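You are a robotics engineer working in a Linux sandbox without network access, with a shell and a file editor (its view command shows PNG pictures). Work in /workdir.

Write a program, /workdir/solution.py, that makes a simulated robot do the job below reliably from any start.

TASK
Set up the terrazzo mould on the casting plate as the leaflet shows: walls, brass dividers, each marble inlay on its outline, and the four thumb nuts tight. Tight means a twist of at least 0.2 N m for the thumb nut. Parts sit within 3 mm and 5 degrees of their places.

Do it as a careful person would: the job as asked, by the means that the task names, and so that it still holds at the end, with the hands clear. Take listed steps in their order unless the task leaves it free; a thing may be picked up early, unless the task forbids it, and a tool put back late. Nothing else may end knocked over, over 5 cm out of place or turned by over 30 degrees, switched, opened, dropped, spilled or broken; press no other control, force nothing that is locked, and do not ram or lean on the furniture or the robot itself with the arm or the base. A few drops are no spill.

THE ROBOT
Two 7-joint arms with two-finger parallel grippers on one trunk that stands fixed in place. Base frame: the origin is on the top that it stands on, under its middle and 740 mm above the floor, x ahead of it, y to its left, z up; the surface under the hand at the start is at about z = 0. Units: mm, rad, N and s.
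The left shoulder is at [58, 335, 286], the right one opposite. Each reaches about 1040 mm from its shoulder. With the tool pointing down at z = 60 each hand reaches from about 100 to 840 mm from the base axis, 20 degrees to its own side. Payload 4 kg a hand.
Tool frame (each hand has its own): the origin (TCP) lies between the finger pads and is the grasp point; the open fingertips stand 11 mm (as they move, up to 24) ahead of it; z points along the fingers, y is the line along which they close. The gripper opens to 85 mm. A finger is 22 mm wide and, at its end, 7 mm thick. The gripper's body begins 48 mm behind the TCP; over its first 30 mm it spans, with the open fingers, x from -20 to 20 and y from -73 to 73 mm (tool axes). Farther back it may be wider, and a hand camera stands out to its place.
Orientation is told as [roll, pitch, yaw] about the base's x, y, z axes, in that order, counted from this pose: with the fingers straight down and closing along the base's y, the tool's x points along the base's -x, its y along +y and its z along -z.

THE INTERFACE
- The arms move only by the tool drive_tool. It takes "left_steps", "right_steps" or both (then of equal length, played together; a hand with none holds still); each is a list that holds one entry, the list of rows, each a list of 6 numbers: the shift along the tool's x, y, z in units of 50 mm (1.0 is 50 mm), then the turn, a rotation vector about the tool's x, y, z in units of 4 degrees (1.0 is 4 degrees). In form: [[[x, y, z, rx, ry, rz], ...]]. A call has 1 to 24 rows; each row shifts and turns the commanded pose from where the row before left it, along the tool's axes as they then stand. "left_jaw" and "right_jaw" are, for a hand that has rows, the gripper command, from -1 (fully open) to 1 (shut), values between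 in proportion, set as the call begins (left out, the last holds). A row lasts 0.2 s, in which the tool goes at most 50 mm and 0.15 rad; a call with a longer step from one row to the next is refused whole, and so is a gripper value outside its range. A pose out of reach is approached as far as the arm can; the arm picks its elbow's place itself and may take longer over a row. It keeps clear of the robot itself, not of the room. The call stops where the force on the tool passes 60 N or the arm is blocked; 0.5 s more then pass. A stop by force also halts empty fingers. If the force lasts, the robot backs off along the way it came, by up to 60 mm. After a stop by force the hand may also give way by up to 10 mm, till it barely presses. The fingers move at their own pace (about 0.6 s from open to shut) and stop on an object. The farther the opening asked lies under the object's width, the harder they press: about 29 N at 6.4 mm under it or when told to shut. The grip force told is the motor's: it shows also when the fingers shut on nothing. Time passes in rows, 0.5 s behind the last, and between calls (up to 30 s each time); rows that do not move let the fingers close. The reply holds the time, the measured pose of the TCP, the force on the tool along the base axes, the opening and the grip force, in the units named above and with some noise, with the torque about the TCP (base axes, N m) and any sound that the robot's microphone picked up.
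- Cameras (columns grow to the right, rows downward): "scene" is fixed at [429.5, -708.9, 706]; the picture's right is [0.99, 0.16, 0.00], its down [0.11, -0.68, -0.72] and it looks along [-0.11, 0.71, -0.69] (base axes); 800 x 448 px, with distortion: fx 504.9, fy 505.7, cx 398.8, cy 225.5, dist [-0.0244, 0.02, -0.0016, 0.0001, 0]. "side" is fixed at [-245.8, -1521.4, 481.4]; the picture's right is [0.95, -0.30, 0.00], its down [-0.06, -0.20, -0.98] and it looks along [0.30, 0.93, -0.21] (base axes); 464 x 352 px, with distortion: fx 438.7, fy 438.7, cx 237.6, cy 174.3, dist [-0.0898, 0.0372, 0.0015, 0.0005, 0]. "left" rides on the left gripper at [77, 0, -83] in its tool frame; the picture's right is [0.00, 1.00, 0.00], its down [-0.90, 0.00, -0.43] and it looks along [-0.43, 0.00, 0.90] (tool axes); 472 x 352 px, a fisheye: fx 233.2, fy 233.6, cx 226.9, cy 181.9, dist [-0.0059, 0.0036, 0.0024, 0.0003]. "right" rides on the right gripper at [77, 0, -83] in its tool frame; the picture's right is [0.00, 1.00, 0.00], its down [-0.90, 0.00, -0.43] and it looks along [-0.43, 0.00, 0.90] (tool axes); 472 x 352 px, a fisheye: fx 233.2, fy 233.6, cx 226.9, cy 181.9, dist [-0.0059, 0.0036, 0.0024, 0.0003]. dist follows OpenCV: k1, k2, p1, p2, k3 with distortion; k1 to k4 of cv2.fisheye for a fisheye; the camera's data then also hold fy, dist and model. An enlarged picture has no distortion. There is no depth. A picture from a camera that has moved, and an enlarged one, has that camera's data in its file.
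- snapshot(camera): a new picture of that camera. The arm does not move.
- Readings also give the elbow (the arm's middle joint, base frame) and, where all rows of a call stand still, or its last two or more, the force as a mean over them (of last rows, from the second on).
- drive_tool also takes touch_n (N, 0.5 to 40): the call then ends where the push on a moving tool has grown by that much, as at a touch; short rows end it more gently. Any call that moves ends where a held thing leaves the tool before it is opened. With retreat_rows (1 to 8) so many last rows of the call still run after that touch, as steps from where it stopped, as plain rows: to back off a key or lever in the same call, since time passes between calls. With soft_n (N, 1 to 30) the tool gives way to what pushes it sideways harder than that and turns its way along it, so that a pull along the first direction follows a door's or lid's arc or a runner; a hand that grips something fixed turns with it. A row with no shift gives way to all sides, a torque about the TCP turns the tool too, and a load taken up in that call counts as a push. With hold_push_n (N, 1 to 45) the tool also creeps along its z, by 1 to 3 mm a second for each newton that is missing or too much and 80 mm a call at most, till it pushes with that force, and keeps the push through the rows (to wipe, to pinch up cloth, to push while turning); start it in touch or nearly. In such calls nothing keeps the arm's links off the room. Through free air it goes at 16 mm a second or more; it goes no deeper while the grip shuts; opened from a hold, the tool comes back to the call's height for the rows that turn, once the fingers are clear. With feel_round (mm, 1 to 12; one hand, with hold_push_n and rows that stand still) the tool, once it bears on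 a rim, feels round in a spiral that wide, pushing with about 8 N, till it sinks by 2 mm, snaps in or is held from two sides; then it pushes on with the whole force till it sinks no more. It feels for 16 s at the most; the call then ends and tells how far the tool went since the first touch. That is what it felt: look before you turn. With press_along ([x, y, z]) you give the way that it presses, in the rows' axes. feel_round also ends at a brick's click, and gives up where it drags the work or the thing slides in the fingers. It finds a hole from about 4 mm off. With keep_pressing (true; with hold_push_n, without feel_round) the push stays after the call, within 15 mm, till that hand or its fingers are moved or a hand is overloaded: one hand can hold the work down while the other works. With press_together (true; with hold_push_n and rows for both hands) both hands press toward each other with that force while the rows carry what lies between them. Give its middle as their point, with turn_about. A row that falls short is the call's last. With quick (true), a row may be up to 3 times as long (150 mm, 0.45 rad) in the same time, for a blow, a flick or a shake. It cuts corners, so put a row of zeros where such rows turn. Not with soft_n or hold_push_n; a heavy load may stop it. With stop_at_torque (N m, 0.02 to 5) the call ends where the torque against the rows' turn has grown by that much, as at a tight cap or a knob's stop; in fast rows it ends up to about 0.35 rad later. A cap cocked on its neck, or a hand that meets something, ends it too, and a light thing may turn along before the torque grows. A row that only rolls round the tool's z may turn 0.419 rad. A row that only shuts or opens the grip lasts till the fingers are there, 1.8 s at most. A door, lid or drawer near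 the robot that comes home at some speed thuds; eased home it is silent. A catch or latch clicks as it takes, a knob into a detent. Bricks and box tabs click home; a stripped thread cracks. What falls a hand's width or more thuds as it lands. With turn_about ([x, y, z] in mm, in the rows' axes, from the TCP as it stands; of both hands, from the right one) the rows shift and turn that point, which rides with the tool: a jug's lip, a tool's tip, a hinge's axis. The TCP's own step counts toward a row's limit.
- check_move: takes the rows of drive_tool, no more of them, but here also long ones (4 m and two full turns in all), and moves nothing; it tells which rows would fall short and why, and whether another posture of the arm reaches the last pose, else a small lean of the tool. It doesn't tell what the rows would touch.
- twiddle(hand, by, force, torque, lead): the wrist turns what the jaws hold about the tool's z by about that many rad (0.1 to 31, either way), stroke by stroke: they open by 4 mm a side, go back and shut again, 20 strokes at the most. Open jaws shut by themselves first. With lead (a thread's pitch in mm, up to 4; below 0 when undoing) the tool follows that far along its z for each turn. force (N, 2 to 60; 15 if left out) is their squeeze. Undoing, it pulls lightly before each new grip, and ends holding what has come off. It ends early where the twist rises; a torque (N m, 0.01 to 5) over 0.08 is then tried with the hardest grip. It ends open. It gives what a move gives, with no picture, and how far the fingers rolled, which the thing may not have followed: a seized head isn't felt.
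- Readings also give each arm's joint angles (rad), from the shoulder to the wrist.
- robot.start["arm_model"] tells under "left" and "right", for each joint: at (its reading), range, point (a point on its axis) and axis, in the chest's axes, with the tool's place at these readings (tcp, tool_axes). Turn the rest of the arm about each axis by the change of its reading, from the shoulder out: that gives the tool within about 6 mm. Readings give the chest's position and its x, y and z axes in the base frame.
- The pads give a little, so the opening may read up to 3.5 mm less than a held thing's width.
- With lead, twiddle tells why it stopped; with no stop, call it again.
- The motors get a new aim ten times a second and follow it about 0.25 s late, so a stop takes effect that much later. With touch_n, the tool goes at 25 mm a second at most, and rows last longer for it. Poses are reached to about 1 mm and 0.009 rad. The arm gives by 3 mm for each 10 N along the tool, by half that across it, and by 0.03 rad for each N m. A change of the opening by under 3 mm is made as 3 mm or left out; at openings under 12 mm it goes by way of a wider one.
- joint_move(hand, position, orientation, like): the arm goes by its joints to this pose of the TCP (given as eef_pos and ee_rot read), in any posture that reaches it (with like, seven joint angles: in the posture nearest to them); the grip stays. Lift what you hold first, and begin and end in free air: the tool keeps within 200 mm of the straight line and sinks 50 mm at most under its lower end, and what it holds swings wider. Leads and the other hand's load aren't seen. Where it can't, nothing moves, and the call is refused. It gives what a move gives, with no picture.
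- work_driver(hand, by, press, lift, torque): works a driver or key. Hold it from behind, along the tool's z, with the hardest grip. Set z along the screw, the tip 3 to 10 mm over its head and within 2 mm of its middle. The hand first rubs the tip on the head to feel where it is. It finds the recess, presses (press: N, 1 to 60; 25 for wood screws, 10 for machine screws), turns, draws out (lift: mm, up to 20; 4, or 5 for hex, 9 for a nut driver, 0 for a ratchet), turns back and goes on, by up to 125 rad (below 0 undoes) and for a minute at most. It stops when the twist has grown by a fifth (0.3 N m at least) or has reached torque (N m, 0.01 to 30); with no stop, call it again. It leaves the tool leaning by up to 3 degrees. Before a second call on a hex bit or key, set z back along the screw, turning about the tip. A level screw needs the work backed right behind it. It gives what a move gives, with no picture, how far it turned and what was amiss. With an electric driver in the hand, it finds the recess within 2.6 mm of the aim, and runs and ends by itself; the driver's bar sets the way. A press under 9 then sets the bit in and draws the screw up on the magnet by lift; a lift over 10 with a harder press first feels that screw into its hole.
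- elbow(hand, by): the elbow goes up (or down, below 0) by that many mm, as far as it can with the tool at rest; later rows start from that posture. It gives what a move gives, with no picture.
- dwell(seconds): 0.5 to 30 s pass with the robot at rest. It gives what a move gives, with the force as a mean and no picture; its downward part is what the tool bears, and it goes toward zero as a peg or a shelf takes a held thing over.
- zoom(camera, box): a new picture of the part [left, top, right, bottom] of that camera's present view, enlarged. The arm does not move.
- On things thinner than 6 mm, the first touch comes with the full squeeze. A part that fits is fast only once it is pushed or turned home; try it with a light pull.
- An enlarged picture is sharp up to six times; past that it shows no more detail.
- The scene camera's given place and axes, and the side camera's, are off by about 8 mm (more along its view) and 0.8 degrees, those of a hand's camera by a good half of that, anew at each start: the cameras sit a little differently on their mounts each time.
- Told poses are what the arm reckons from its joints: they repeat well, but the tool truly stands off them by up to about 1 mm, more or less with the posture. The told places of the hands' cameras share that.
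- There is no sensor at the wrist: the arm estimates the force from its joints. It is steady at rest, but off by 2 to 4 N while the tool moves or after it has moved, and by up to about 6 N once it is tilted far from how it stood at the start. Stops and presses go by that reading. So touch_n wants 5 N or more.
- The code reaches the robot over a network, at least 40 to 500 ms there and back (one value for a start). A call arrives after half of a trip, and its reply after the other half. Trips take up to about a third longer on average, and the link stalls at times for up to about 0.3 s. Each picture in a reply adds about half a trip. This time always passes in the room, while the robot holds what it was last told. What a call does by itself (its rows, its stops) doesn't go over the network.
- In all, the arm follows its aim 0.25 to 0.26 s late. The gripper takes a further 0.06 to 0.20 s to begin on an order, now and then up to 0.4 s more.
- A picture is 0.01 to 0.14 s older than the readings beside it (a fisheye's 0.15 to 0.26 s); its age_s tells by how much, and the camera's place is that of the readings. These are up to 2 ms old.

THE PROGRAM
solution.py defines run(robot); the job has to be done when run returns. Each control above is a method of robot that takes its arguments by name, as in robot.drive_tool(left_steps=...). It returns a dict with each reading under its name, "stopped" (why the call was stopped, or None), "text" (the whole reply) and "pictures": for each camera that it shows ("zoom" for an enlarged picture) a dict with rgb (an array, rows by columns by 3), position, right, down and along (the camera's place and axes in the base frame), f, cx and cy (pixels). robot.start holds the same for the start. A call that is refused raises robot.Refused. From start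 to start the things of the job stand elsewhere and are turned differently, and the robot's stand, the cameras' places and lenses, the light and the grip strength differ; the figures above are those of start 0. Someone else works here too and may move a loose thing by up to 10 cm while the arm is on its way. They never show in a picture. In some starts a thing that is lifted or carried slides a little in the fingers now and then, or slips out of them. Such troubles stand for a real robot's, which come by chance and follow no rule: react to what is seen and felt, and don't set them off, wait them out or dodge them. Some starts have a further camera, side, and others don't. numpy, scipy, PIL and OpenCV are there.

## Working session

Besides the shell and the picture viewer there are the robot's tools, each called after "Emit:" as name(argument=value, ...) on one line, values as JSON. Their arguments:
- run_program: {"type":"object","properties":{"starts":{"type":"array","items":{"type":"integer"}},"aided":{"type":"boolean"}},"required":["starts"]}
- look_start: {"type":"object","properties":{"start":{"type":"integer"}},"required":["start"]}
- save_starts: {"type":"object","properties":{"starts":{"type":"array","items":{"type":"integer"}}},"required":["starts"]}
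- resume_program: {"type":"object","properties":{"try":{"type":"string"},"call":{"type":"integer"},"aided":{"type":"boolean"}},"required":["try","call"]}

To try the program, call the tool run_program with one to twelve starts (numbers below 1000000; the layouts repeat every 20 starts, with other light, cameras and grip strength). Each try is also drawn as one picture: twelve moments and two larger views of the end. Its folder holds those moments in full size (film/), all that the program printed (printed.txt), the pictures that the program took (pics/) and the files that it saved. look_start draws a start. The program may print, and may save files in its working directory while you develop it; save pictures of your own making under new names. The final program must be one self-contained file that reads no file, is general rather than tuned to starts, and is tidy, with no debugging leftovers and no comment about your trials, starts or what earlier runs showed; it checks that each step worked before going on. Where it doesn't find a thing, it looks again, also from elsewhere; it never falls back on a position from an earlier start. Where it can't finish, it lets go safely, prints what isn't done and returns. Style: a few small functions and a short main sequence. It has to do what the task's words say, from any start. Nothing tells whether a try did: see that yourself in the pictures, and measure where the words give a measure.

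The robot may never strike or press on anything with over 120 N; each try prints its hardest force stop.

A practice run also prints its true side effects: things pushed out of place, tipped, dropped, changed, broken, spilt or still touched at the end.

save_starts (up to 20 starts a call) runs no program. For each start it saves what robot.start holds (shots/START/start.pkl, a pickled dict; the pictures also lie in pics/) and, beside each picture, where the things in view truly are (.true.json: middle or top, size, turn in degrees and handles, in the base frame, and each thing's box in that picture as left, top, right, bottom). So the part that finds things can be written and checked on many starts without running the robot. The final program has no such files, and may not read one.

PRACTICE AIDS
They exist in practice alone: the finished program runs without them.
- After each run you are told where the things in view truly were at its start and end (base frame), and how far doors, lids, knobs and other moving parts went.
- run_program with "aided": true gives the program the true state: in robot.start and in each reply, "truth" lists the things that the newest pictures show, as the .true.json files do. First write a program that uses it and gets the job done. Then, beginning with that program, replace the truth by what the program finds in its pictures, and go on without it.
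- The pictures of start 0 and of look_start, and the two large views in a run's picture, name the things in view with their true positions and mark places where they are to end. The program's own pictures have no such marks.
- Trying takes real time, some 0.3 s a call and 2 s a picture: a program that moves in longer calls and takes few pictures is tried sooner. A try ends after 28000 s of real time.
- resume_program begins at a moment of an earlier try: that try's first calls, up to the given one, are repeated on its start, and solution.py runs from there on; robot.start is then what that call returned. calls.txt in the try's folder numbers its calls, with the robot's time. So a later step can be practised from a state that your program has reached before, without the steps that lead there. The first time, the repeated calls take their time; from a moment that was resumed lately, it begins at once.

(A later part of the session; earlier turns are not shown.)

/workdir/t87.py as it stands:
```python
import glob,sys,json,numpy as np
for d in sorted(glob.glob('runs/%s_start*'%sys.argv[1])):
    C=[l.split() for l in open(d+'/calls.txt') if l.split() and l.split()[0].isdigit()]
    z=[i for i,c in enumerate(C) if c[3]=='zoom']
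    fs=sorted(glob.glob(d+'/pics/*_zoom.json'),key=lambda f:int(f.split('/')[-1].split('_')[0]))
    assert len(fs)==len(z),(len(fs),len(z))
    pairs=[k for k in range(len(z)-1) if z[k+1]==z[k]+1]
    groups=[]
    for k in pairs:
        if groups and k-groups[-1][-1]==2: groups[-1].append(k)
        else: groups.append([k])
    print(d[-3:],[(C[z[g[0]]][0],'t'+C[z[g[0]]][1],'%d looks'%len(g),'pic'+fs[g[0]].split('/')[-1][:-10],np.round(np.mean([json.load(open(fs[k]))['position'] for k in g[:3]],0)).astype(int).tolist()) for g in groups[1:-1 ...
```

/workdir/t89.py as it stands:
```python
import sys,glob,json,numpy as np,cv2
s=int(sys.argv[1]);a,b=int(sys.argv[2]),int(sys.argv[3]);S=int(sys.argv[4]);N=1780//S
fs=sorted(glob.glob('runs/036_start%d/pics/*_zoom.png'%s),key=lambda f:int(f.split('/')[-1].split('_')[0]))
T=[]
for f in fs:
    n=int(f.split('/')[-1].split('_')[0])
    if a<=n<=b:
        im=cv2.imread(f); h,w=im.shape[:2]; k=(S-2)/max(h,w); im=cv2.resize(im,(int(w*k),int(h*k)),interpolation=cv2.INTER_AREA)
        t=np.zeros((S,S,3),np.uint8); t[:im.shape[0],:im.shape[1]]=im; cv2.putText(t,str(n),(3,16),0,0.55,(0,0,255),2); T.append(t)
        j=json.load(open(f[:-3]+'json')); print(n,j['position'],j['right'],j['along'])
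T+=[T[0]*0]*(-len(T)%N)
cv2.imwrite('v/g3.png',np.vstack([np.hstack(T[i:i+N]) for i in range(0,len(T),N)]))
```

View /workdir/v/g3.png

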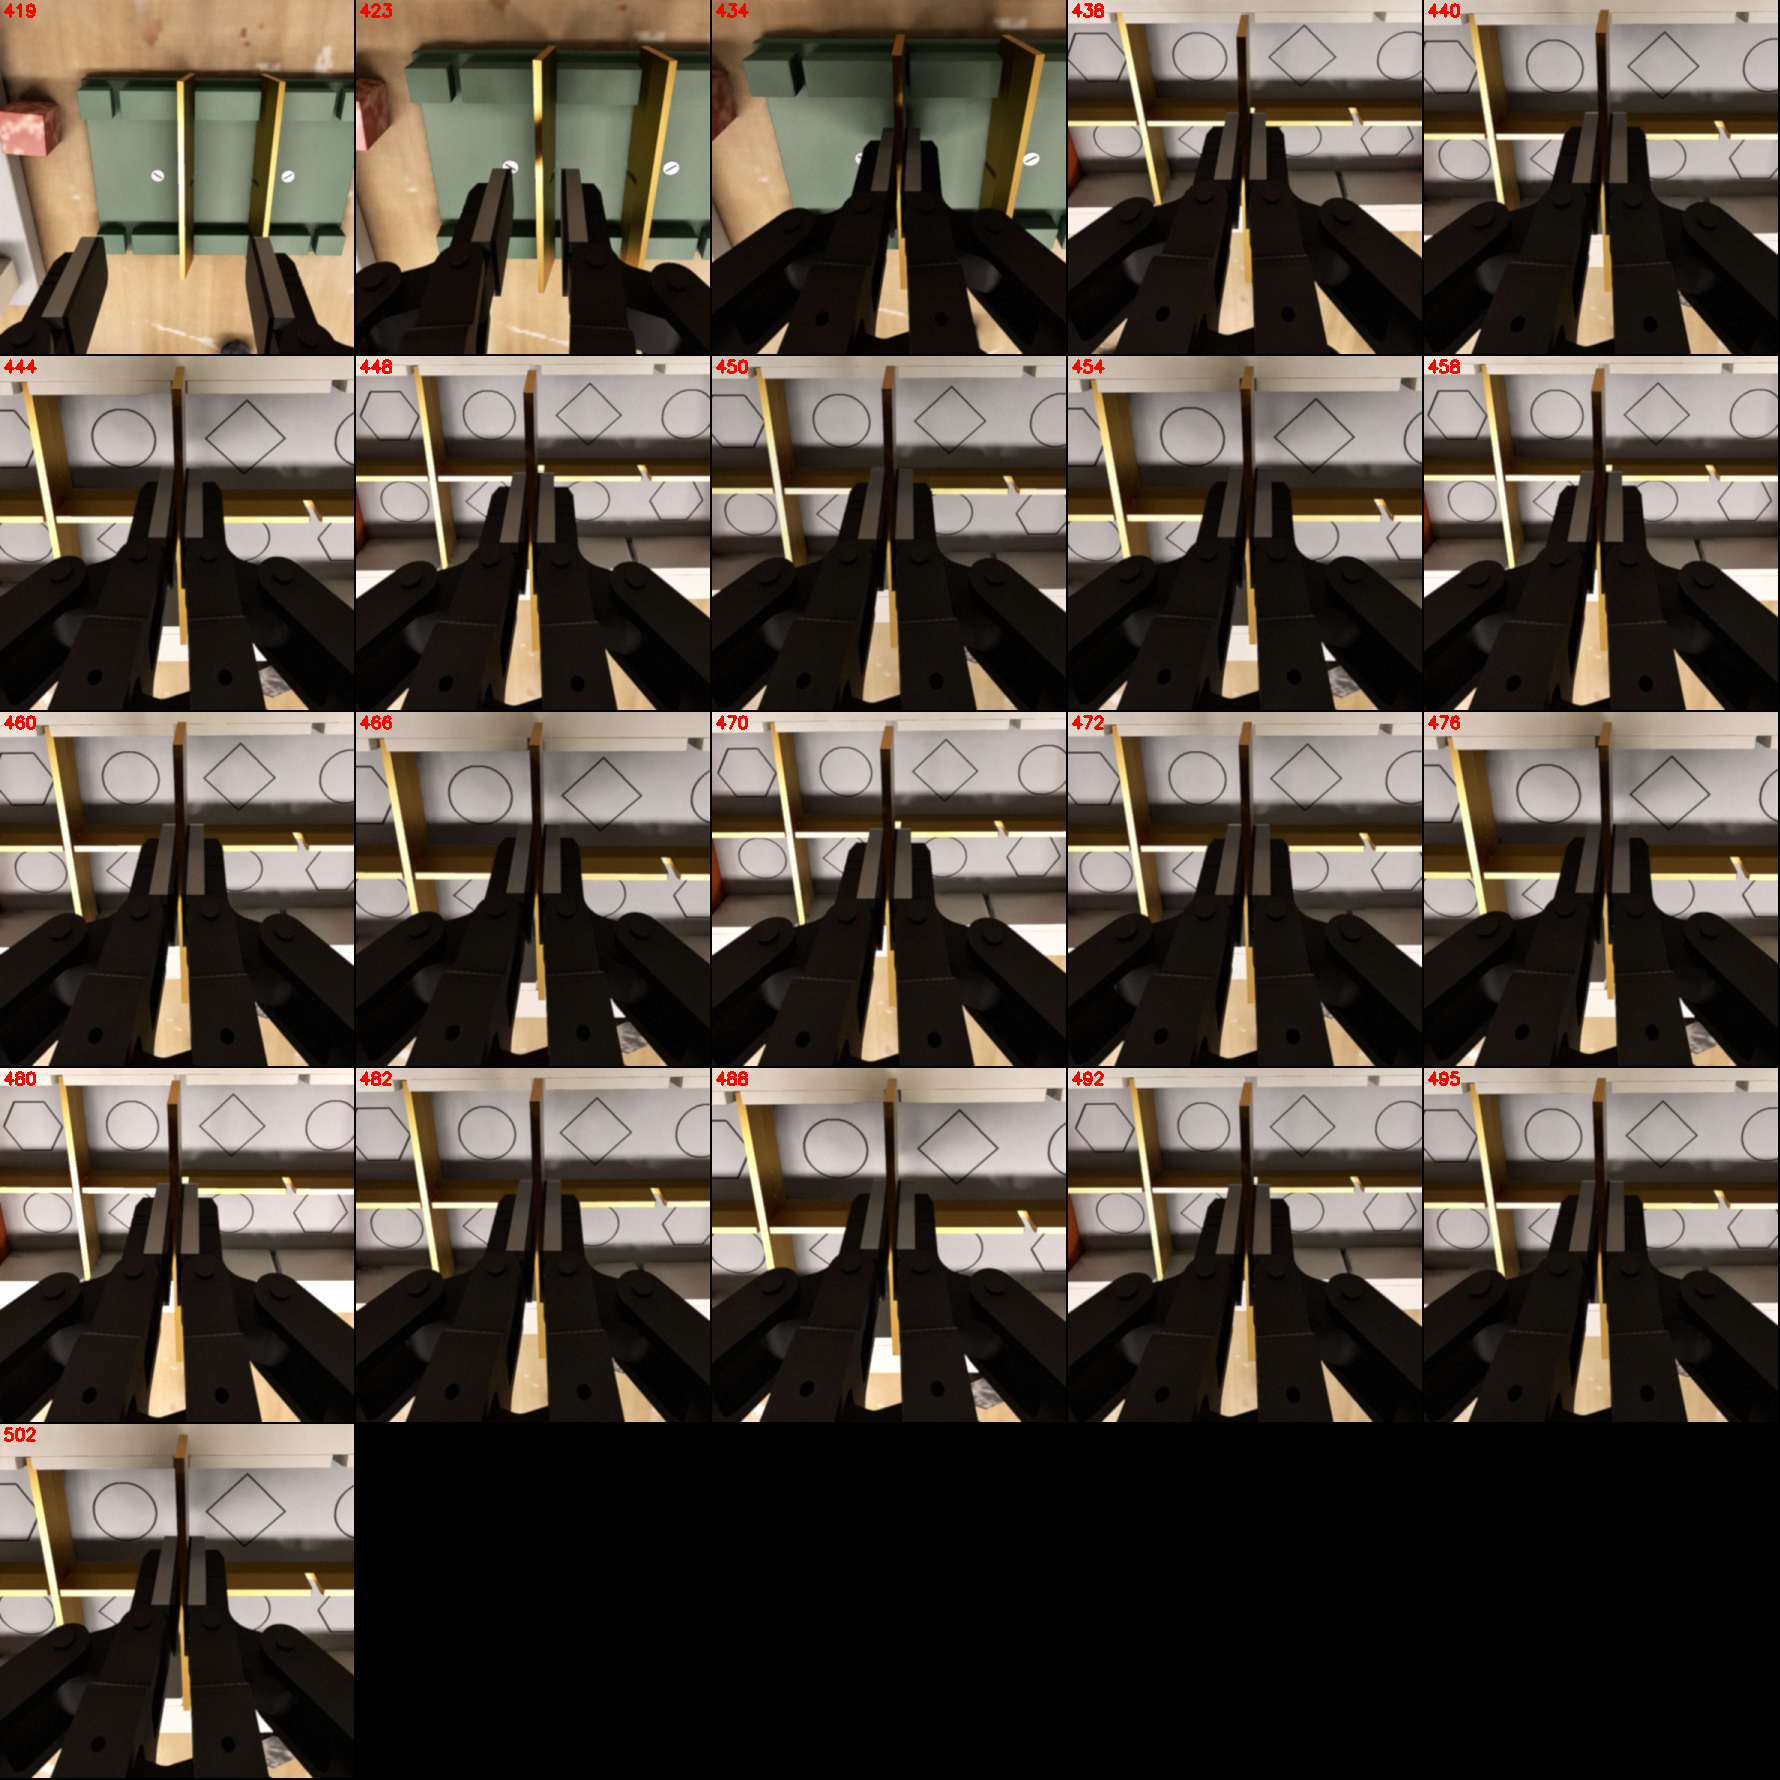

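Emit:
run_program(starts=[116,117,118,119,120,121,122,123])

```text
start 116: the program ran to its end; ended at 1934 s after 758 calls; force stops 0; side effects: none; picture: runs/037_start116/film.png
truly, at the start (base frame, mm): side wall middle [387.0, 255.0, 14.0], turned 176.0 degrees; end wall middle [475.0, 527.0, 14.0], turned -150.0 degrees; side wall middle [164.0, 300.0, 14.0], turned -87.0 degrees; end wall middle [288.0, 354.0, 14.0], turned 43.0 degrees; long divider middle [416.0, -169.0, 12.0], turned -1.0 degrees; short divider middle [385.0, -270.0, 18.0], turned 0.0 degrees; short divider middle [385.0, -310.0, 18.0], turned 0.0 degrees; short divider middle [385.0, -350.0, 18.0], turned 0.0 degrees; round inlay middle [286.0, -312.0, 12.0], turned 48.0 degrees; round inlay middle [259.0, -113.0, 12.0], turned 20.0 degrees; square inlay middle [116.0, -69.0, 12.0], turned -116.0 degrees; square inlay middle [467.0, -236.0, 12.0], turned -180.0 degrees; round inlay middle [230.0, 161.0, 12.0], turned 74.0 degrees; round inlay middle [83.0, -197.0, 12.0], turned -83.0 degrees; hexagon inlay middle [148.0, -136.0, 12.0], turned 167.0 degrees; hexagon inlay middle [505.0, -39.0, 12.0], turned -6.0 degrees
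truly, at the end (base frame, mm): side wall middle [314.0, 0.0, 29.0], turned -90.0 degrees; end wall middle [385.0, -121.0, 29.0], turned 0.0 degrees; side wall middle [456.0, 0.0, 29.0], turned 90.0 degrees; end wall middle [385.0, 120.0, 29.0], turned 180.0 degrees; long divider middle [385.0, 0.0, 27.0], turned 90.0 degrees; short divider middle [385.0, -58.0, 27.0], turned 0.0 degrees; short divider middle [385.0, 58.0, 27.0], turned 180.0 degrees; short divider middle [385.0, 0.0, 27.0], turned 0.0 degrees; round inlay middle [356.0, 87.0, 27.0], turned -43.0 degrees; round inlay middle [414.0, -87.0, 27.0], turned 80.0 degrees; square inlay middle [356.0, 30.0, 27.0], turned -137.0 degrees; square inlay middle [414.0, -28.0, 27.0], turned 134.0 degrees; round inlay middle [356.0, -29.0, 27.0], turned 29.0 degrees; round inlay middle [414.0, 29.0, 27.0], turned 7.0 degrees; hexagon inlay middle [414.0, 87.0, 27.0], turned -90.0 degrees; hexagon inlay middle [356.0, -88.0, 27.0], turned -91.0 degrees

start 117: the program ran to its end; ended at 2185 s after 814 calls; force stops 0; side effects: none; picture: runs/037_start117/film.png
truly, at the start (base frame, mm): side wall middle [372.0, 151.0, 14.0], turned 173.0 degrees; end wall middle [155.0, 142.0, 14.0], turned -131.0 degrees; side wall middle [336.0, 251.0, 14.0], turned -180.0 degrees; end wall middle [308.0, 316.0, 14.0], turned -25.0 degrees; long divider middle [383.0, -245.0, 12.0], turned -2.0 degrees; short divider middle [385.0, -320.0, 18.0], turned 0.0 degrees; short divider middle [385.0, -360.0, 18.0], turned 0.0 degrees; short divider middle [385.0, -400.0, 18.0], turned 0.0 degrees; round inlay middle [227.0, -234.0, 12.0], turned -104.0 degrees; round inlay middle [272.0, -52.0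, 12.0], turned 58.0 degrees; square inlay middle [186.0, -18.0, 12.0], turned -93.0 degrees; square inlay middle [372.0, -513.0, 12.0], turned 24.0 degrees; round inlay middle [287.0, -307.0, 12.0], turned 14.0 degrees; round inlay middle [259.0, 47.0, 12.0], turned -74.0 degrees; hexagon inlay middle [159.0, -231.0, 12.0], turned -47.0 degrees; hexagon inlay middle [218.0, -120.0, 12.0], turned -12.0 degrees
truly, at the end (base frame, mm): side wall middle [315.0, -50.0, 29.0], turned -90.0 degrees; end wall middle [385.0, 72.0, 29.0], turned 180.0 degrees; side wall middle [456.0, -50.0, 29.0], turned 90.0 degrees; end wall middle [385.0, -171.0, 29.0], turned 0.0 degrees; long divider middle [385.0, -50.0, 27.0], turned -90.0 degrees; short divider middle [386.0, 8.0, 27.0], turned 0.0 degrees; short divider middle [385.0, -50.0, 27.0], turned 0.0 degrees; short divider middle [385.0, -108.0, 27.0], turned 0.0 degrees; round inlay middle [357.0, 37.0, 27.0], turned 167.0 degrees; round inlay middle [415.0, -138.0, 27.0], turned -167.0 degrees; square inlay middle [415.0, -80.0, 27.0], turned -46.0 degrees; square inlay middle [356.0, -21.0, 27.0], turned 115.0 degrees; round inlay middle [356.0, -79.0, 27.0], turned -76.0 degrees; round inlay middle [414.0, -22.0, 27.0], turned 46.0 degrees; hexagon inlay middle [357.0, -137.0, 27.0], turned -151.0 degrees; hexagon inlay middle [415.0, 37.0, 27.0], turned -150.0 degrees

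start 118: the program ran to its end; ended at 2723 s after 1124 calls; force stops 0; side effects: none; picture: runs/037_start118/film.png
truly, at the start (base frame, mm): side wall middle [371.0, 76.0, 14.0], turned 178.0 degrees; end wall middle [219.0, 208.0, 14.0], turned 100.0 degrees; side wall middle [458.0, 155.0, 14.0], turned -175.0 degrees; end wall middle [514.0, 252.0, 14.0], turned 2.0 degrees; long divider middle [332.0, -335.0, 12.0], turned -3.0 degrees; short divider middle [385.0, -420.0, 18.0], turned 0.0 degrees; short divider middle [385.0, -460.0, 18.0], turned 0.0 degrees; short divider middle [385.0, -500.0, 18.0], turned 0.0 degrees; round inlay middle [220.0, -419.0, 12.0], turned 97.0 degrees; round inlay middle [179.0, -237.0, 12.0], turned 176.0 degrees; square inlay middle [156.0, -152.0, 12.0], turned -3.0 degrees; square inlay middle [259.0, -158.0, 12.0], turned 26.0 degrees; round inlay middle [509.0, -329.0, 12.0], turned 83.0 degrees; round inlay middle [178.0, -330.0, 12.0], turned 177.0 degrees; hexagon inlay middle [175.0, 95.0, 12.0], turned 49.0 degrees; hexagon inlay middle [153.0, 21.0, 12.0], turned 71.0 degrees
truly, at the end (base frame, mm): side wall middle [315.0, -149.0, 29.0], turned -90.0 degrees; end wall middle [385.0, -271.0, 29.0], turned 0.0 degrees; side wall middle [455.0, -150.0, 29.0], turned 90.0 degrees; end wall middle [385.0, -29.0, 29.0], turned 180.0 degrees; long divider middle [385.0, -149.0, 27.0], turned -90.0 degrees; short divider middle [385.0, -92.0, 27.0], turned 0.0 degrees; short divider middle [385.0, -207.0, 27.0], turned 0.0 degrees; short divider middle [385.0, -149.0, 27.0], turned 0.0 degrees; round inlay middle [356.0, -63.0, 27.0], turned 81.0 degrees; round inlay middle [414.0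, -237.0, 27.0], turned 176.0 degrees; square inlay middle [414.0, -179.0, 27.0], turned 45.0 degrees; square inlay middle [356.0, -121.0, 27.0], turned -46.0 degrees; round inlay middle [414.0, -120.0, 27.0], turned -56.0 degrees; round inlay middle [357.0, -179.0, 27.0], turned 42.0 degrees; hexagon inlay middle [356.0, -236.0, 27.0], turned -30.0 degrees; hexagon inlay middle [414.0, -63.0, 27.0], turned -151.0 degrees

start 119: the program ran to its end; ended at 3562 s after 1043 calls; force stops 0; side effects: none; picture: runs/037_start119/film.png
truly, at the start (base frame, mm): side wall middle [335.0, 175.0, 14.0], turned 180.0 degrees; end wall middle [346.0, 138.0, 14.0], turned 2.0 degrees; side wall middle [357.0, 248.0, 14.0], turned 175.0 degrees; end wall middle [644.0, 299.0, 14.0], turned -65.0 degrees; long divider middle [335.0, -280.0, 18.0], turned 0.0 degrees; short divider middle [335.0, -320.0, 18.0], turned 0.0 degrees; short divider middle [335.0, -360.0, 18.0], turned 0.0 degrees; short divider middle [335.0, -400.0, 18.0], turned 0.0 degrees; round inlay middle [177.0, -119.0, 12.0], turned -16.0 degrees; round inlay middle [160.0, 90.0, 12.0], turned -85.0 degrees; square inlay middle [214.0, 345.0, 12.0], turned -36.0 degrees; square inlay middle [165.0, -41.0, 12.0], turned -98.0 degrees; round inlay middle [275.0, -239.0, 12.0], turned 63.0 degrees; round inlay middle [61.0, -241.0, 12.0], turned 155.0 degrees; hexagon inlay middle [71.0, -163.0, 12.0], turned 1.0 degrees; hexagon inlay middle [208.0, -397.0, 12.0], turned 61.0 degrees
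truly, at the end (base frame, mm): side wall middle [406.0, -51.0, 29.0], turned 90.0 degrees; end wall middle [346.0, 138.0, 14.0], turned 2.0 degrees; side wall middle [265.0, -50.0, 38.0], turned -90.0 degrees; end wall middle [644.0, 299.0, 14.0], turned -65.0 degrees; long divider middle [335.0, -280.0, 18.0], turned 0.0 degrees; short divider middle [335.0, -320.0, 18.0], turned 0.0 degrees; short divider middle [335.0, -360.0, 18.0], turned 0.0 degrees; short divider middle [335.0, -400.0, 18.0], turned 0.0 degrees; round inlay middle [177.0, -119.0, 12.0], turned -16.0 degrees; round inlay middle [160.0, 90.0, 12.0], turned -85.0 degrees; square inlay middle [214.0, 345.0, 12.0], turned -36.0 degrees; square inlay middle [165.0, -41.0, 12.0], turned -98.0 degrees; round inlay middle [275.0, -239.0, 12.0], turned 63.0 degrees; round inlay middle [61.0, -241.0, 12.0], turned 155.0 degrees; hexagon inlay middle [71.0, -163.0, 12.0], turned 1.0 degrees; hexagon inlay middle [208.0, -397.0, 12.0], turned 61.0 degrees
Not done, as the fingers can't get at the side wall. Still to be set: side wall, end wall, end wall, long divider, short divider, short divider, short divider, black hexagon inlay, black hexagon inlay, blue round inlay, blue round inlay, red square inlay, red square inlay, green round inlay, green round inlay, thumb nut, thumb nut, thumb nut, thumb nut.

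start 120: the program ran to its end; ended at 2110 s after 878 calls; force stops 0; side effects: none; picture: runs/037_start120/film.png
truly, at the start (base frame, mm): side wall middle [380.0, 230.0, 14.0], turned -179.0 degrees; end wall middle [374.0, 434.0, 14.0], turned 167.0 degrees; side wall middle [389.0, 295.0, 14.0], turned -179.0 degrees; end wall middle [188.0, 465.0, 14.0], turned 68.0 degrees; long divider middle [369.0, -230.0, 18.0], turned 0.0 degrees; short divider middle [385.0, -270.0, 18.0], turned 0.0 degrees; short divider middle [385.0, -310.0, 18.0], turned 0.0 degrees; short divider middle [385.0, -350.0, 18.0], turned 0.0 degrees; round inlay middle [91.0, 84.0, 12.0], turned -120.0 degrees; round inlay middle [196.0, 296.0, 12.0], turned -168.0 degrees; square inlay middle [220.0, -1.0, 12.0], turned -170.0 degrees; square inlay middle [476.0, -181.0, 12.0], turned 85.0 degrees; round inlay middle [246.0, -281.0, 12.0], turned 109.0 degrees; round inlay middle [534.0, 166.0, 12.0], turned 52.0 degrees; hexagon inlay middle [145.0, -132.0, 12.0], turned 134.0 degrees; hexagon inlay middle [161.0, 132.0, 12.0], turned -43.0 degrees
truly, at the end (base frame, mm): side wall middle [456.0, 0.0, 29.0], turned 90.0 degrees; end wall middle [386.0, -122.0, 29.0], turned 0.0 degrees; side wall middle [315.0, 0.0, 29.0], turned -90.0 degrees; end wall middle [386.0, 121.0, 29.0], turned -180.0 degrees; long divider middle [386.0, 0.0, 27.0], turned 90.0 degrees; short divider middle [386.0, -58.0, 27.0], turned 0.0 degrees; short divider middle [385.0, 0.0, 27.0], turned 0.0 degrees; short divider middle [385.0, 58.0, 27.0], turned 180.0 degrees; round inlay middle [414.0, -87.0, 27.0], turned 14.0 degrees; round inlay middle [356.0, 87.0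, 27.0], turned -34.0 degrees; square inlay middle [413.0, -29.0, 27.0], turned -47.0 degrees; square inlay middle [357.0, 30.0, 27.0], turned -136.0 degrees; round inlay middle [356.0, -30.0, 27.0], turned 63.0 degrees; round inlay middle [415.0, 30.0, 27.0], turned 97.0 degrees; hexagon inlay middle [357.0, -88.0, 27.0], turned 29.0 degrees; hexagon inlay middle [415.0, 87.0, 27.0], turned -91.0 degrees

start 121: the program ran to its end; ended at 2180 s after 859 calls; force stops 0; side effects: none; picture: runs/037_start121/film.png
truly, at the start (base frame, mm): side wall middle [372.0, 234.0, 14.0], turned 178.0 degrees; end wall middle [499.0, 127.0, 14.0], turned 98.0 degrees; side wall middle [383.0, 299.0, 14.0], turned 179.0 degrees; end wall middle [528.0, 448.0, 14.0], turned 91.0 degrees; long divider middle [337.0, -202.0, 12.0], turned 17.0 degrees; short divider middle [385.0, -270.0, 18.0], turned 0.0 degrees; short divider middle [385.0, -310.0, 18.0], turned 0.0 degrees; short divider middle [385.0, -350.0, 18.0], turned 0.0 degrees; round inlay middle [201.0, -314.0, 12.0], turned -75.0 degrees; round inlay middle [146.0, -142.0, 12.0], turned 48.0 degrees; square inlay middle [262.0, -290.0, 12.0], turned 8.0 degrees; square inlay middle [382.0, -473.0, 12.0], turned -56.0 degrees; round inlay middle [107.0, 13.0, 12.0], turned -172.0 degrees; round inlay middle [180.0, -30.0, 12.0], turned -170.0 degrees; hexagon inlay middle [205.0, 361.0, 12.0], turned -38.0 degrees; hexagon inlay middle [167.0, 97.0, 12.0], turned 15.0 degrees
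truly, at the end (base frame, mm): side wall middle [455.0, 0.0, 29.0], turned 90.0 degrees; end wall middle [385.0, 120.0, 29.0], turned 180.0 degrees; side wall middle [315.0, 0.0, 29.0], turned -90.0 degrees; end wall middle [385.0, -122.0, 29.0], turned 0.0 degrees; long divider middle [385.0, 0.0, 27.0], turned 90.0 degrees; short divider middle [385.0, -58.0, 27.0], turned 0.0 degrees; short divider middle [385.0, 58.0, 27.0], turned 0.0 degrees; short divider middle [385.0, 0.0, 27.0], turned 0.0 degrees; round inlay middle [357.0, 86.0, 27.0], turned -75.0 degrees; round inlay middle [414.0, -88.0, 27.0], turned 3.0 degrees; square inlay middle [356.0, 28.0, 27.0], turned -135.0 degrees; square inlay middle [414.0, -30.0, 27.0], turned -136.0 degrees; round inlay middle [357.0, -29.0, 27.0], turned 113.0 degrees; round inlay middle [414.0, 29.0, 27.0], turned -125.0 degrees; hexagon inlay middle [356.0, -87.0, 27.0], turned -29.0 degrees; hexagon inlay middle [415.0, 86.0, 27.0], turned -30.0 degrees

start 122: the program ran to its end; ended at 2221 s after 800 calls; force stops 0; side effects: none; picture: runs/037_start122/film.png
truly, at the start (base frame, mm): side wall middle [354.0, 13.0, 14.0], turned -177.0 degrees; end wall middle [254.0, 160.0, 14.0], turned -161.0 degrees; side wall middle [345.0, 96.0, 14.0], turned -178.0 degrees; end wall middle [410.0, 342.0, 14.0], turned 63.0 degrees; long divider middle [385.0, -430.0, 18.0], turned 0.0 degrees; short divider middle [385.0, -470.0, 18.0], turned 0.0 degrees; short divider middle [385.0, -510.0, 18.0], turned 0.0 degrees; short divider middle [385.0, -550.0, 18.0], turned 0.0 degrees; round inlay middle [477.0, -393.0, 12.0], turned -109.0 degrees; round inlay middle [194.0, -158.0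, 12.0], turned -114.0 degrees; square inlay middle [149.0, -426.0, 12.0], turned 139.0 degrees; square inlay middle [239.0, -310.0, 12.0], turned -79.0 degrees; round inlay middle [339.0, -384.0, 12.0], turned 126.0 degrees; round inlay middle [111.0, -247.0, 12.0], turned -92.0 degrees; hexagon inlay middle [142.0, -19.0, 12.0], turned -18.0 degrees; hexagon inlay middle [49.0, -431.0, 12.0], turned 7.0 degrees
truly, at the end (base frame, mm): side wall middle [314.0, -200.0, 29.0], turned -90.0 degrees; end wall middle [386.0, -321.0, 29.0], turned 0.0 degrees; side wall middle [456.0, -200.0, 29.0], turned 90.0 degrees; end wall middle [385.0, -79.0, 29.0], turned 180.0 degrees; long divider middle [385.0, -200.0, 27.0], turned -90.0 degrees; short divider middle [385.0, -200.0, 27.0], turned 0.0 degrees; short divider middle [385.0, -142.0, 27.0], turned 0.0 degrees; short divider middle [385.0, -259.0, 27.0], turned 0.0 degrees; round inlay middle [414.0, -287.0, 27.0], turned 130.0 degrees; round inlay middle [356.0, -113.0, 27.0], turned 111.0 degrees; square inlay middle [356.0, -171.0, 27.0], turned 135.0 degrees; square inlay middle [415.0, -230.0, 27.0], turned -45.0 degrees; round inlay middle [414.0, -171.0, 27.0], turned -9.0 degrees; round inlay middle [356.0, -230.0, 27.0], turned -167.0 degrees; hexagon inlay middle [414.0, -113.0, 27.0], turned -150.0 degrees; hexagon inlay middle [356.0, -288.0, 27.0], turned -150.0 degrees

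start 123: the program ran to its end; ended at 1931 s after 746 calls; force stops 0; side effects: none; picture: runs/037_start123/film.png
truly, at the start (base frame, mm): side wall middle [344.0, 142.0, 14.0], turned 180.0 degrees; end wall middle [335.0, 245.0, 14.0], turned 180.0 degrees; side wall middle [387.0, 194.0, 14.0], turned -176.0 degrees; end wall middle [283.0, 361.0, 14.0], turned 82.0 degrees; long divider middle [371.0, -286.0, 12.0], turned 9.0 degrees; short divider middle [385.0, -370.0, 18.0], turned 0.0 degrees; short divider middle [385.0, -410.0, 18.0], turned 0.0 degrees; short divider middle [385.0, -450.0, 18.0], turned 0.0 degrees; round inlay middle [167.0, -34.0, 12.0], turned 47.0 degrees; round inlay middle [102.0, -90.0, 12.0], turned 48.0 degrees; square inlay middle [255.0, -375.0, 12.0], turned 177.0 degrees; square inlay middle [177.0, 44.0, 12.0], turned -74.0 degrees; round inlay middle [213.0, -172.0, 12.0], turned 53.0 degrees; round inlay middle [155.0, 136.0, 12.0], turned 131.0 degrees; hexagon inlay middle [256.0, 69.0, 12.0], turned 117.0 degrees; hexagon inlay middle [510.0, -171.0, 12.0], turned 88.0 degrees
truly, at the end (base frame, mm): side wall middle [315.0, -101.0, 29.0], turned -90.0 degrees; end wall middle [385.0, -221.0, 29.0], turned 0.0 degrees; side wall middle [455.0, -100.0, 29.0], turned 90.0 degrees; end wall middle [384.0, 21.0, 29.0], turned 180.0 degrees; long divider middle [385.0, -101.0, 27.0], turned -90.0 degrees; short divider middle [385.0, -42.0, 27.0], turned 0.0 degrees; short divider middle [385.0, -100.0, 27.0], turned 0.0 degrees; short divider middle [385.0, -159.0, 27.0], turned 0.0 degrees; round inlay middle [413.0, -187.0, 27.0], turned 2.0 degrees; round inlay middle [356.0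, -13.0, 27.0], turned 4.0 degrees; square inlay middle [356.0, -71.0, 27.0], turned 135.0 degrees; square inlay middle [414.0, -129.0, 27.0], turned 45.0 degrees; round inlay middle [356.0, -130.0, 27.0], turned -82.0 degrees; round inlay middle [414.0, -71.0, 27.0], turned 176.0 degrees; hexagon inlay middle [413.0, -13.0, 27.0], turned -90.0 degrees; hexagon inlay middle [357.0, -188.0, 27.0], turned -89.0 degrees
```

```bash
cd /workdir
sed -i "s#runs/036_start%d/pics/\*_zoom.png'%s#runs/%s/pics/*_zoom.png'%s#; s#s=int(sys.argv\[1\])#s=sys.argv[1].replace('_','_start')#" t89.py; python t87.py 037 | sed -E "s/'//g; s/3 looks, //g" | cut -c1-1500; cat resume_tail.py; cat exp_tail.py; awk '{printf "%s%s ", ($4=="zoom"?"Z":($4=="drive_tool"?"d":($4=="check_move"?"c":$4))), ($4=="zoom"?$1:"")}' runs/037_start119/calls.txt | cut -c1-1400
```

```text
116 [(148, t288.7, pic176, [401, -4, 252]), (217, t396.8, pic251, [400, 3, 254]), (257, t459.2, pic293, [401, -4, 253]), (353, t590.5, pic394, [401, -4, 252]), (375, t631.2, pic417, [138, -147, 232]), (616, t976.8, pic666, [399, 3, 254])] first 6 last 3
117 [(79, t192.3, pic099, [385, 148, 300]), (151, t341.2, pic179, [375, -62, 254]), (209, t451.3, pic241, [129, 75, 253]), (255, t561.6, pic292, [398, -53, 252]), (294, t620.1, pic332, [399, -53, 253]), (384, t756.1, pic426, [398, -53, 253]), (563, t1054.7, pic611, [288, -464, 229]), (679, t1247.7, pic731, [375, -62, 254])] first 6 last 3
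118 [(129, t257.6, pic156, [375, -162, 254]), (200, t376.6, pic234, [375, -162, 254]), (246, t444.9, pic283, [386, -149, 253]), (299, t517.5, pic338, [386, -459, 253]), (375, t634.8, pic418, [386, -148, 253]), (434, t719.3, 15 looks, pic479, [298, -210, 230]), (799, t1404.8, pic856, [375, -162, 253]), (831, t1459.7, pic888, [497, -185, 229]), (974, t1908.4, pic1036, [473, 45, 231])] first 6 last 3
119 [(89, t183.6, 12 looks, pic111, [254, -62, 300]), (187, t483.6, pic221, [324, -60, 254]), (228, t593.0, 42 looks, pic265, [249, -37, 300]), (513, t1624.9, 9 looks, pic566, [248, -71, 301]), (590, t1876.7, 9 looks, pic646, [249, -44, 301]), (666, t2115.7, 9 looks, pic724, [255, -68, 300])] first 6 last 51
120 [(133, t248.8, pic159, [399, 2, 254]), (223, t399.3, pic257, [401, -4, 253]), (265, t459.8, pic301, [401, -4, 253]), (318, t539.5, pic357, [385, -310, 254]), (386, t651.9, pic429, [401, -3, 252]), (568, t914.3, pic617, [308, -235, 229]), (598, t970.5, pic648, [203, -44, 229]), (617, t1001.7, pic668, [229, -116, 230]), (723, t1170.6, pic777, [402, -4, 253])] first 6 last 3
121 [(118, t245.9, pic143, [399, 2, 254]), (150, t292.8, pic178, [561, 286, 254]), (221, t412.4, pic255, [399, 2, 254]), (260, t478.0, pic297, [400, -3, 253]), (360, t621.5, pic401, [400, -3, 253]), (458, t764.9, pic503, [204, -101, 229]), (582, t976.5, pic632, [215, 112, 229]), (691, t1173.9, pic744, [400, 3, 254]), (809, t1894.5, pic870, [636, 235, 231])] first 6 last 3
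122 [(126, t283.5, pic154, [383, -200, 254]), (196, t414.4, pic231, [400, -196, 253]), (248, t502.7, pic286, [383, -199, 252]), (336, t650.8, pic379, [384, -200, 252]), (649, t1215.7, pic704, [399, -196, 253])] first 6 last 3
123 [(124, t250.9, pic150, [375, -111, 254]), (194, t374.8, pic227, [384, -99, 252]), (238, t433.8, pic273, [383, -99, 251]), (338, t567.1, pic378, [384, -99, 252]), (593, t979.0, pic644, [375, -110, 254])] first 6 last 3
def _resume(robot, tag, n):
    import glob
    d = '/workdir/runs/' + tag.replace('_', '_start'); st0 = _pickle.load(open('/workdir/shots/%s/start.pkl' % tag.split('_')[1], 'rb'))
    robot.start = {**st0, **robot.start, 'pictures': st0['pictures'], 'arm_model': st0['arm_model']}
    b = Bench(robot); sts = []
    with open(d + '/states.pkl', 'rb') as f:
        with contextlib.suppress(EOFError):
            while True: sts.append(_pickle.load(f))
    _restore(b, [s for s in sts if s['n'] <= n][-1]); _S['n'] = n
    return b
def _main(robot):
    b = _resume(robot, '032_70', 199)
    b.placed = b.placed
    build(b, STEPS[0] + STEPS[1])
d d d d Z5 Z6 d Z8 Z9 d Z11 Z12 d d d Z16 Z17 d Z19 Z20 d Z22 Z23 d d d Z27 d d Z30 d d Z33 d d Z36 d d Z39 d d Z42 d d d d d Z48 d d Z51 d d Z54 d d Z57 d d Z60 d d Z63 c d d d d Z69 c d d Z73 d d d d Z78 d d d d Z83 d d d d d Z89 Z90 d d Z93 Z94 d d d Z98 Z99 d d d d d Z105 Z106 d d Z109 Z110 d d d Z114 Z115 d d d d d Z121 Z122 d d d d d Z128 Z129 d d d Z133 Z134 d d joint_move d d d Z141 Z142 d d Z145 Z146 d d d Z150 Z151 d d c d d d Z158 c d d Z162 d d d d d d d d d Z172 d d d Z176 d Z178 d d d d d Z184 d d Z187 Z188 d d d d d Z194 Z195 d d d Z199 Z200 d d joint_move c d d d d Z209 d d c d d d d Z217 c d d Z221 d d d d d d Z228 Z229 d d Z232 Z233 d d d Z237 Z238 d d d d d Z244 Z245 d d d d d Z251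 Z252 d d d Z256 Z257 d d joint_move d d d Z264 Z265 d d Z268 Z269 d d d Z273 Z274 d d d d d Z280 Z281 d d d d d Z287 Z288 d d d Z292 Z293 d d joint_move d d d Z300 Z301 d d Z304 Z305 d d d Z309 Z310 d d d d d Z316 Z317 d d d d d Z323 Z324 d d d Z328 Z329 d d joint_move d d d Z336 Z337 d d d d d Z343 Z344 d d d Z348 Z349 d d joint_move d d d Z356 Z357 d d Z360 Z361 d d d Z365 Z366 d d d d d Z372 Z373 d d d d d Z379 Z380 d d d Z384 Z385 d d joint_move d d d Z392 Z393 d d Z396 Z397 d d d Z401 Z402 d d d d d Z408 Z409 d d d d d Z415 Z416 d d d Z420 Z421 d d joint_move d d d Z428 Z429 d d Z432 Z433 d d d Z437 Z438 d d d d d Z444 Z445 d d d d d Z451 Z452 d d d Z456 Z457 d d joint_move d 
```

View /workdir/runs/037_start119/film.png

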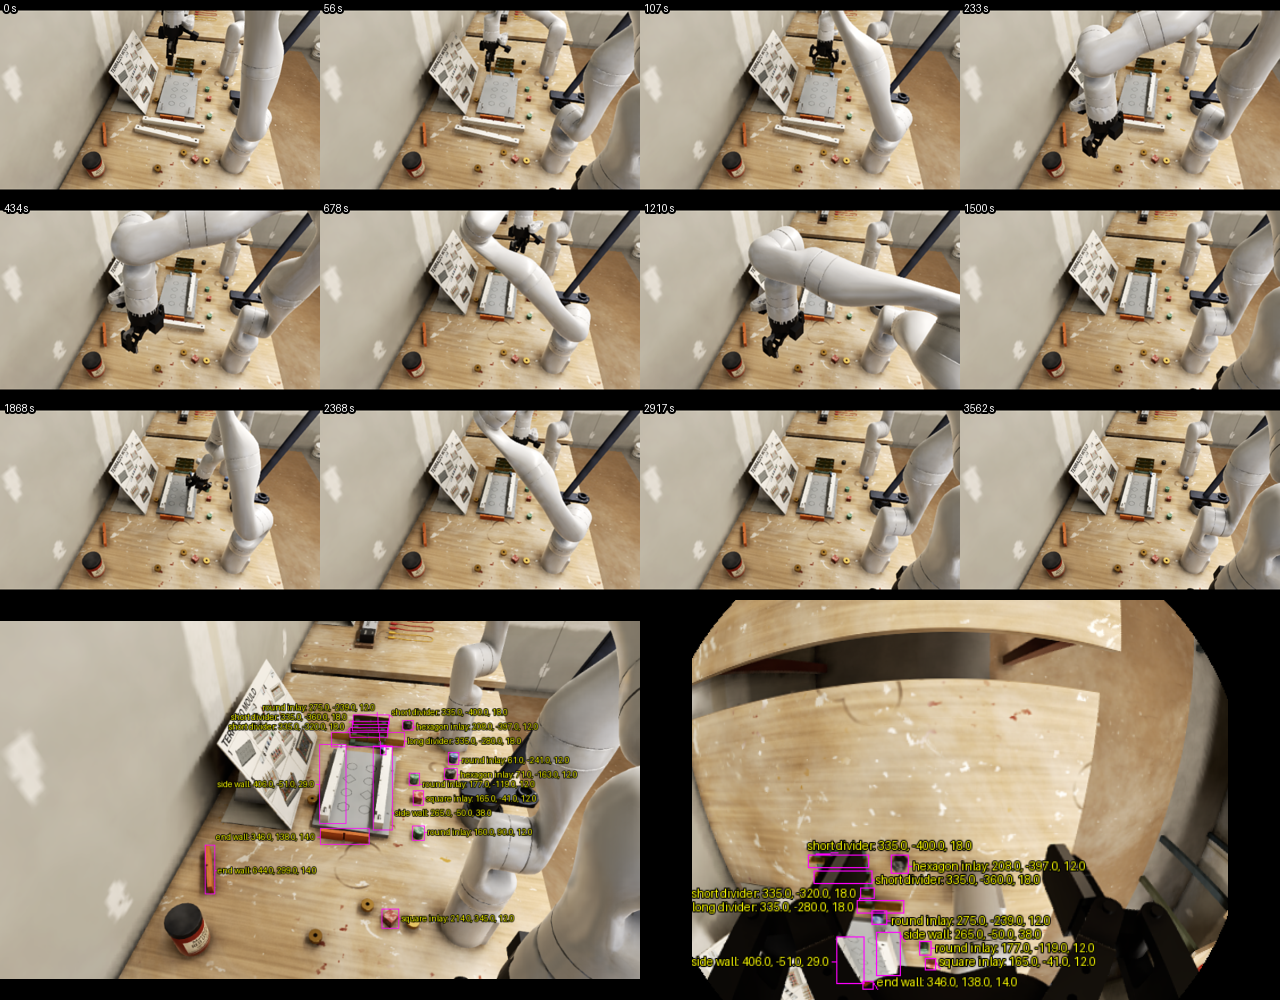

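```bash
cd /workdir; python t89.py 037_119 85 275 222 | awk '{printf "%s %s %s %s; ", $1,$2,$3,$4}'; cp v/g3.png v/g4.png; echo; python t89.py 037_117 585 700 222 | awk '{printf "%s %s %s %s; ", $1,$2,$3,$4}'
```

```text
88 [432.7, 243.5, 259.0]; 92 [433.9, 243.0, 143.7]; 98 [433.0, 243.6, 117.5]; 104 [264.1, 25.4, 195.3]; 111 [225.0, -116.3, 300.2]; 112 [225.0, -116.3, 300.2]; 115 [341.3, -50.6, 299.9]; 116 [341.3, -50.6, 299.9]; 121 [194.8, -18.2, 300.4]; 122 [194.8, -18.2, 300.4]; 130 [227.6, -115.4, 373.5]; 131 [227.6, -115.4, 373.5]; 134 [341.3, -50.2, 373.0]; 135 [341.2, -50.2, 373.0]; 140 [194.9, -17.2, 372.9]; 141 [194.9, -17.2, 372.9]; 148 [224.2, -113.4, 296.9]; 149 [224.2, -113.4, 296.9]; 156 [339.9, -46.2, 299.0]; 157 [339.9, -46.2, 299.0]; 162 [194.0, -13.4, 299.8]; 163 [194.0, -13.4, 299.8]; 171 [224.4, -112.8, 372.9]; 172 [224.4, -112.8, 372.9]; 176 [341.4, -46.7, 372.1]; 177 [341.4, -46.7, 372.1]; 181 [193.6, -13.9, 372.9]; 182 [193.6, -13.9, 372.9]; 190 [385.7, 175.8, 260.1]; 194 [384.7, 174.6, 144.9]; 205 [386.9, 176.3, 117.7]; 209 [404.3, -101.9, 195.5]; 211 [404.0, -102.1, 177.8]; 217 [405.8, -102.1, 187.9]; 221 [295.4, -115.6, 253.5]; 222 [295.5, -115.6, 253.5]; 228 [411.2, -49.5, 254.9]; 229 [411.2, -49.5, 254.9]; 234 [264.6, -16.1, 254.4]; 235 [264.6, -16.1, 254.4]; 245 [216.2, -35.2, 319.3]; 254 [210.9, -33.1, 317.1]; 258 [230.8, -62.0, 208.3]; 265 [221.1, -93.0, 300.7]; 266 [221.1, -93.0, 300.7]; 269 [336.7, -25.1, 300.3]; 270 [336.7, -25.2, 300.3]; 274 [189.8, 8.3, 300.3]; 275 [189.8, 8.3, 300.3]; 
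588 [468.8, -135.4, 183.5]; 595 [440.0, -479.9, 169.3]; 599 [440.2, -481.2, 143.2]; 605 [439.9, -481.8, 112.2]; 611 [248.1, -530.2, 227.4]; 612 [248.1, -530.2, 227.4]; 616 [365.6, -464.0, 229.3]; 617 [365.6, -464.0, 229.3]; 620 [248.8, -398.1, 229.4]; 621 [248.8, -398.1, 229.4]; 626 [353.7, -468.5, 151.3]; 630 [353.0, -470.4, 119.4]; 634 [352.7, -469.8, 89.6]; 649 [357.7, -319.1, 170.1]; 653 [357.6, -318.0, 144.1]; 658 [357.7, -318.4, 113.1]; 663 [303.6, -76.0, 177.4]; 665 [303.9, -75.4, 159.8]; 674 [304.5, -75.2, 183.0]; 679 [195.8, -53.3, 171.7]; 683 [195.1, -50.0, 143.1]; 689 [195.7, -51.6, 113.7]; 694 [469.1, -191.3, 178.5]; 696 [469.1, -190.6, 160.3]; 
```

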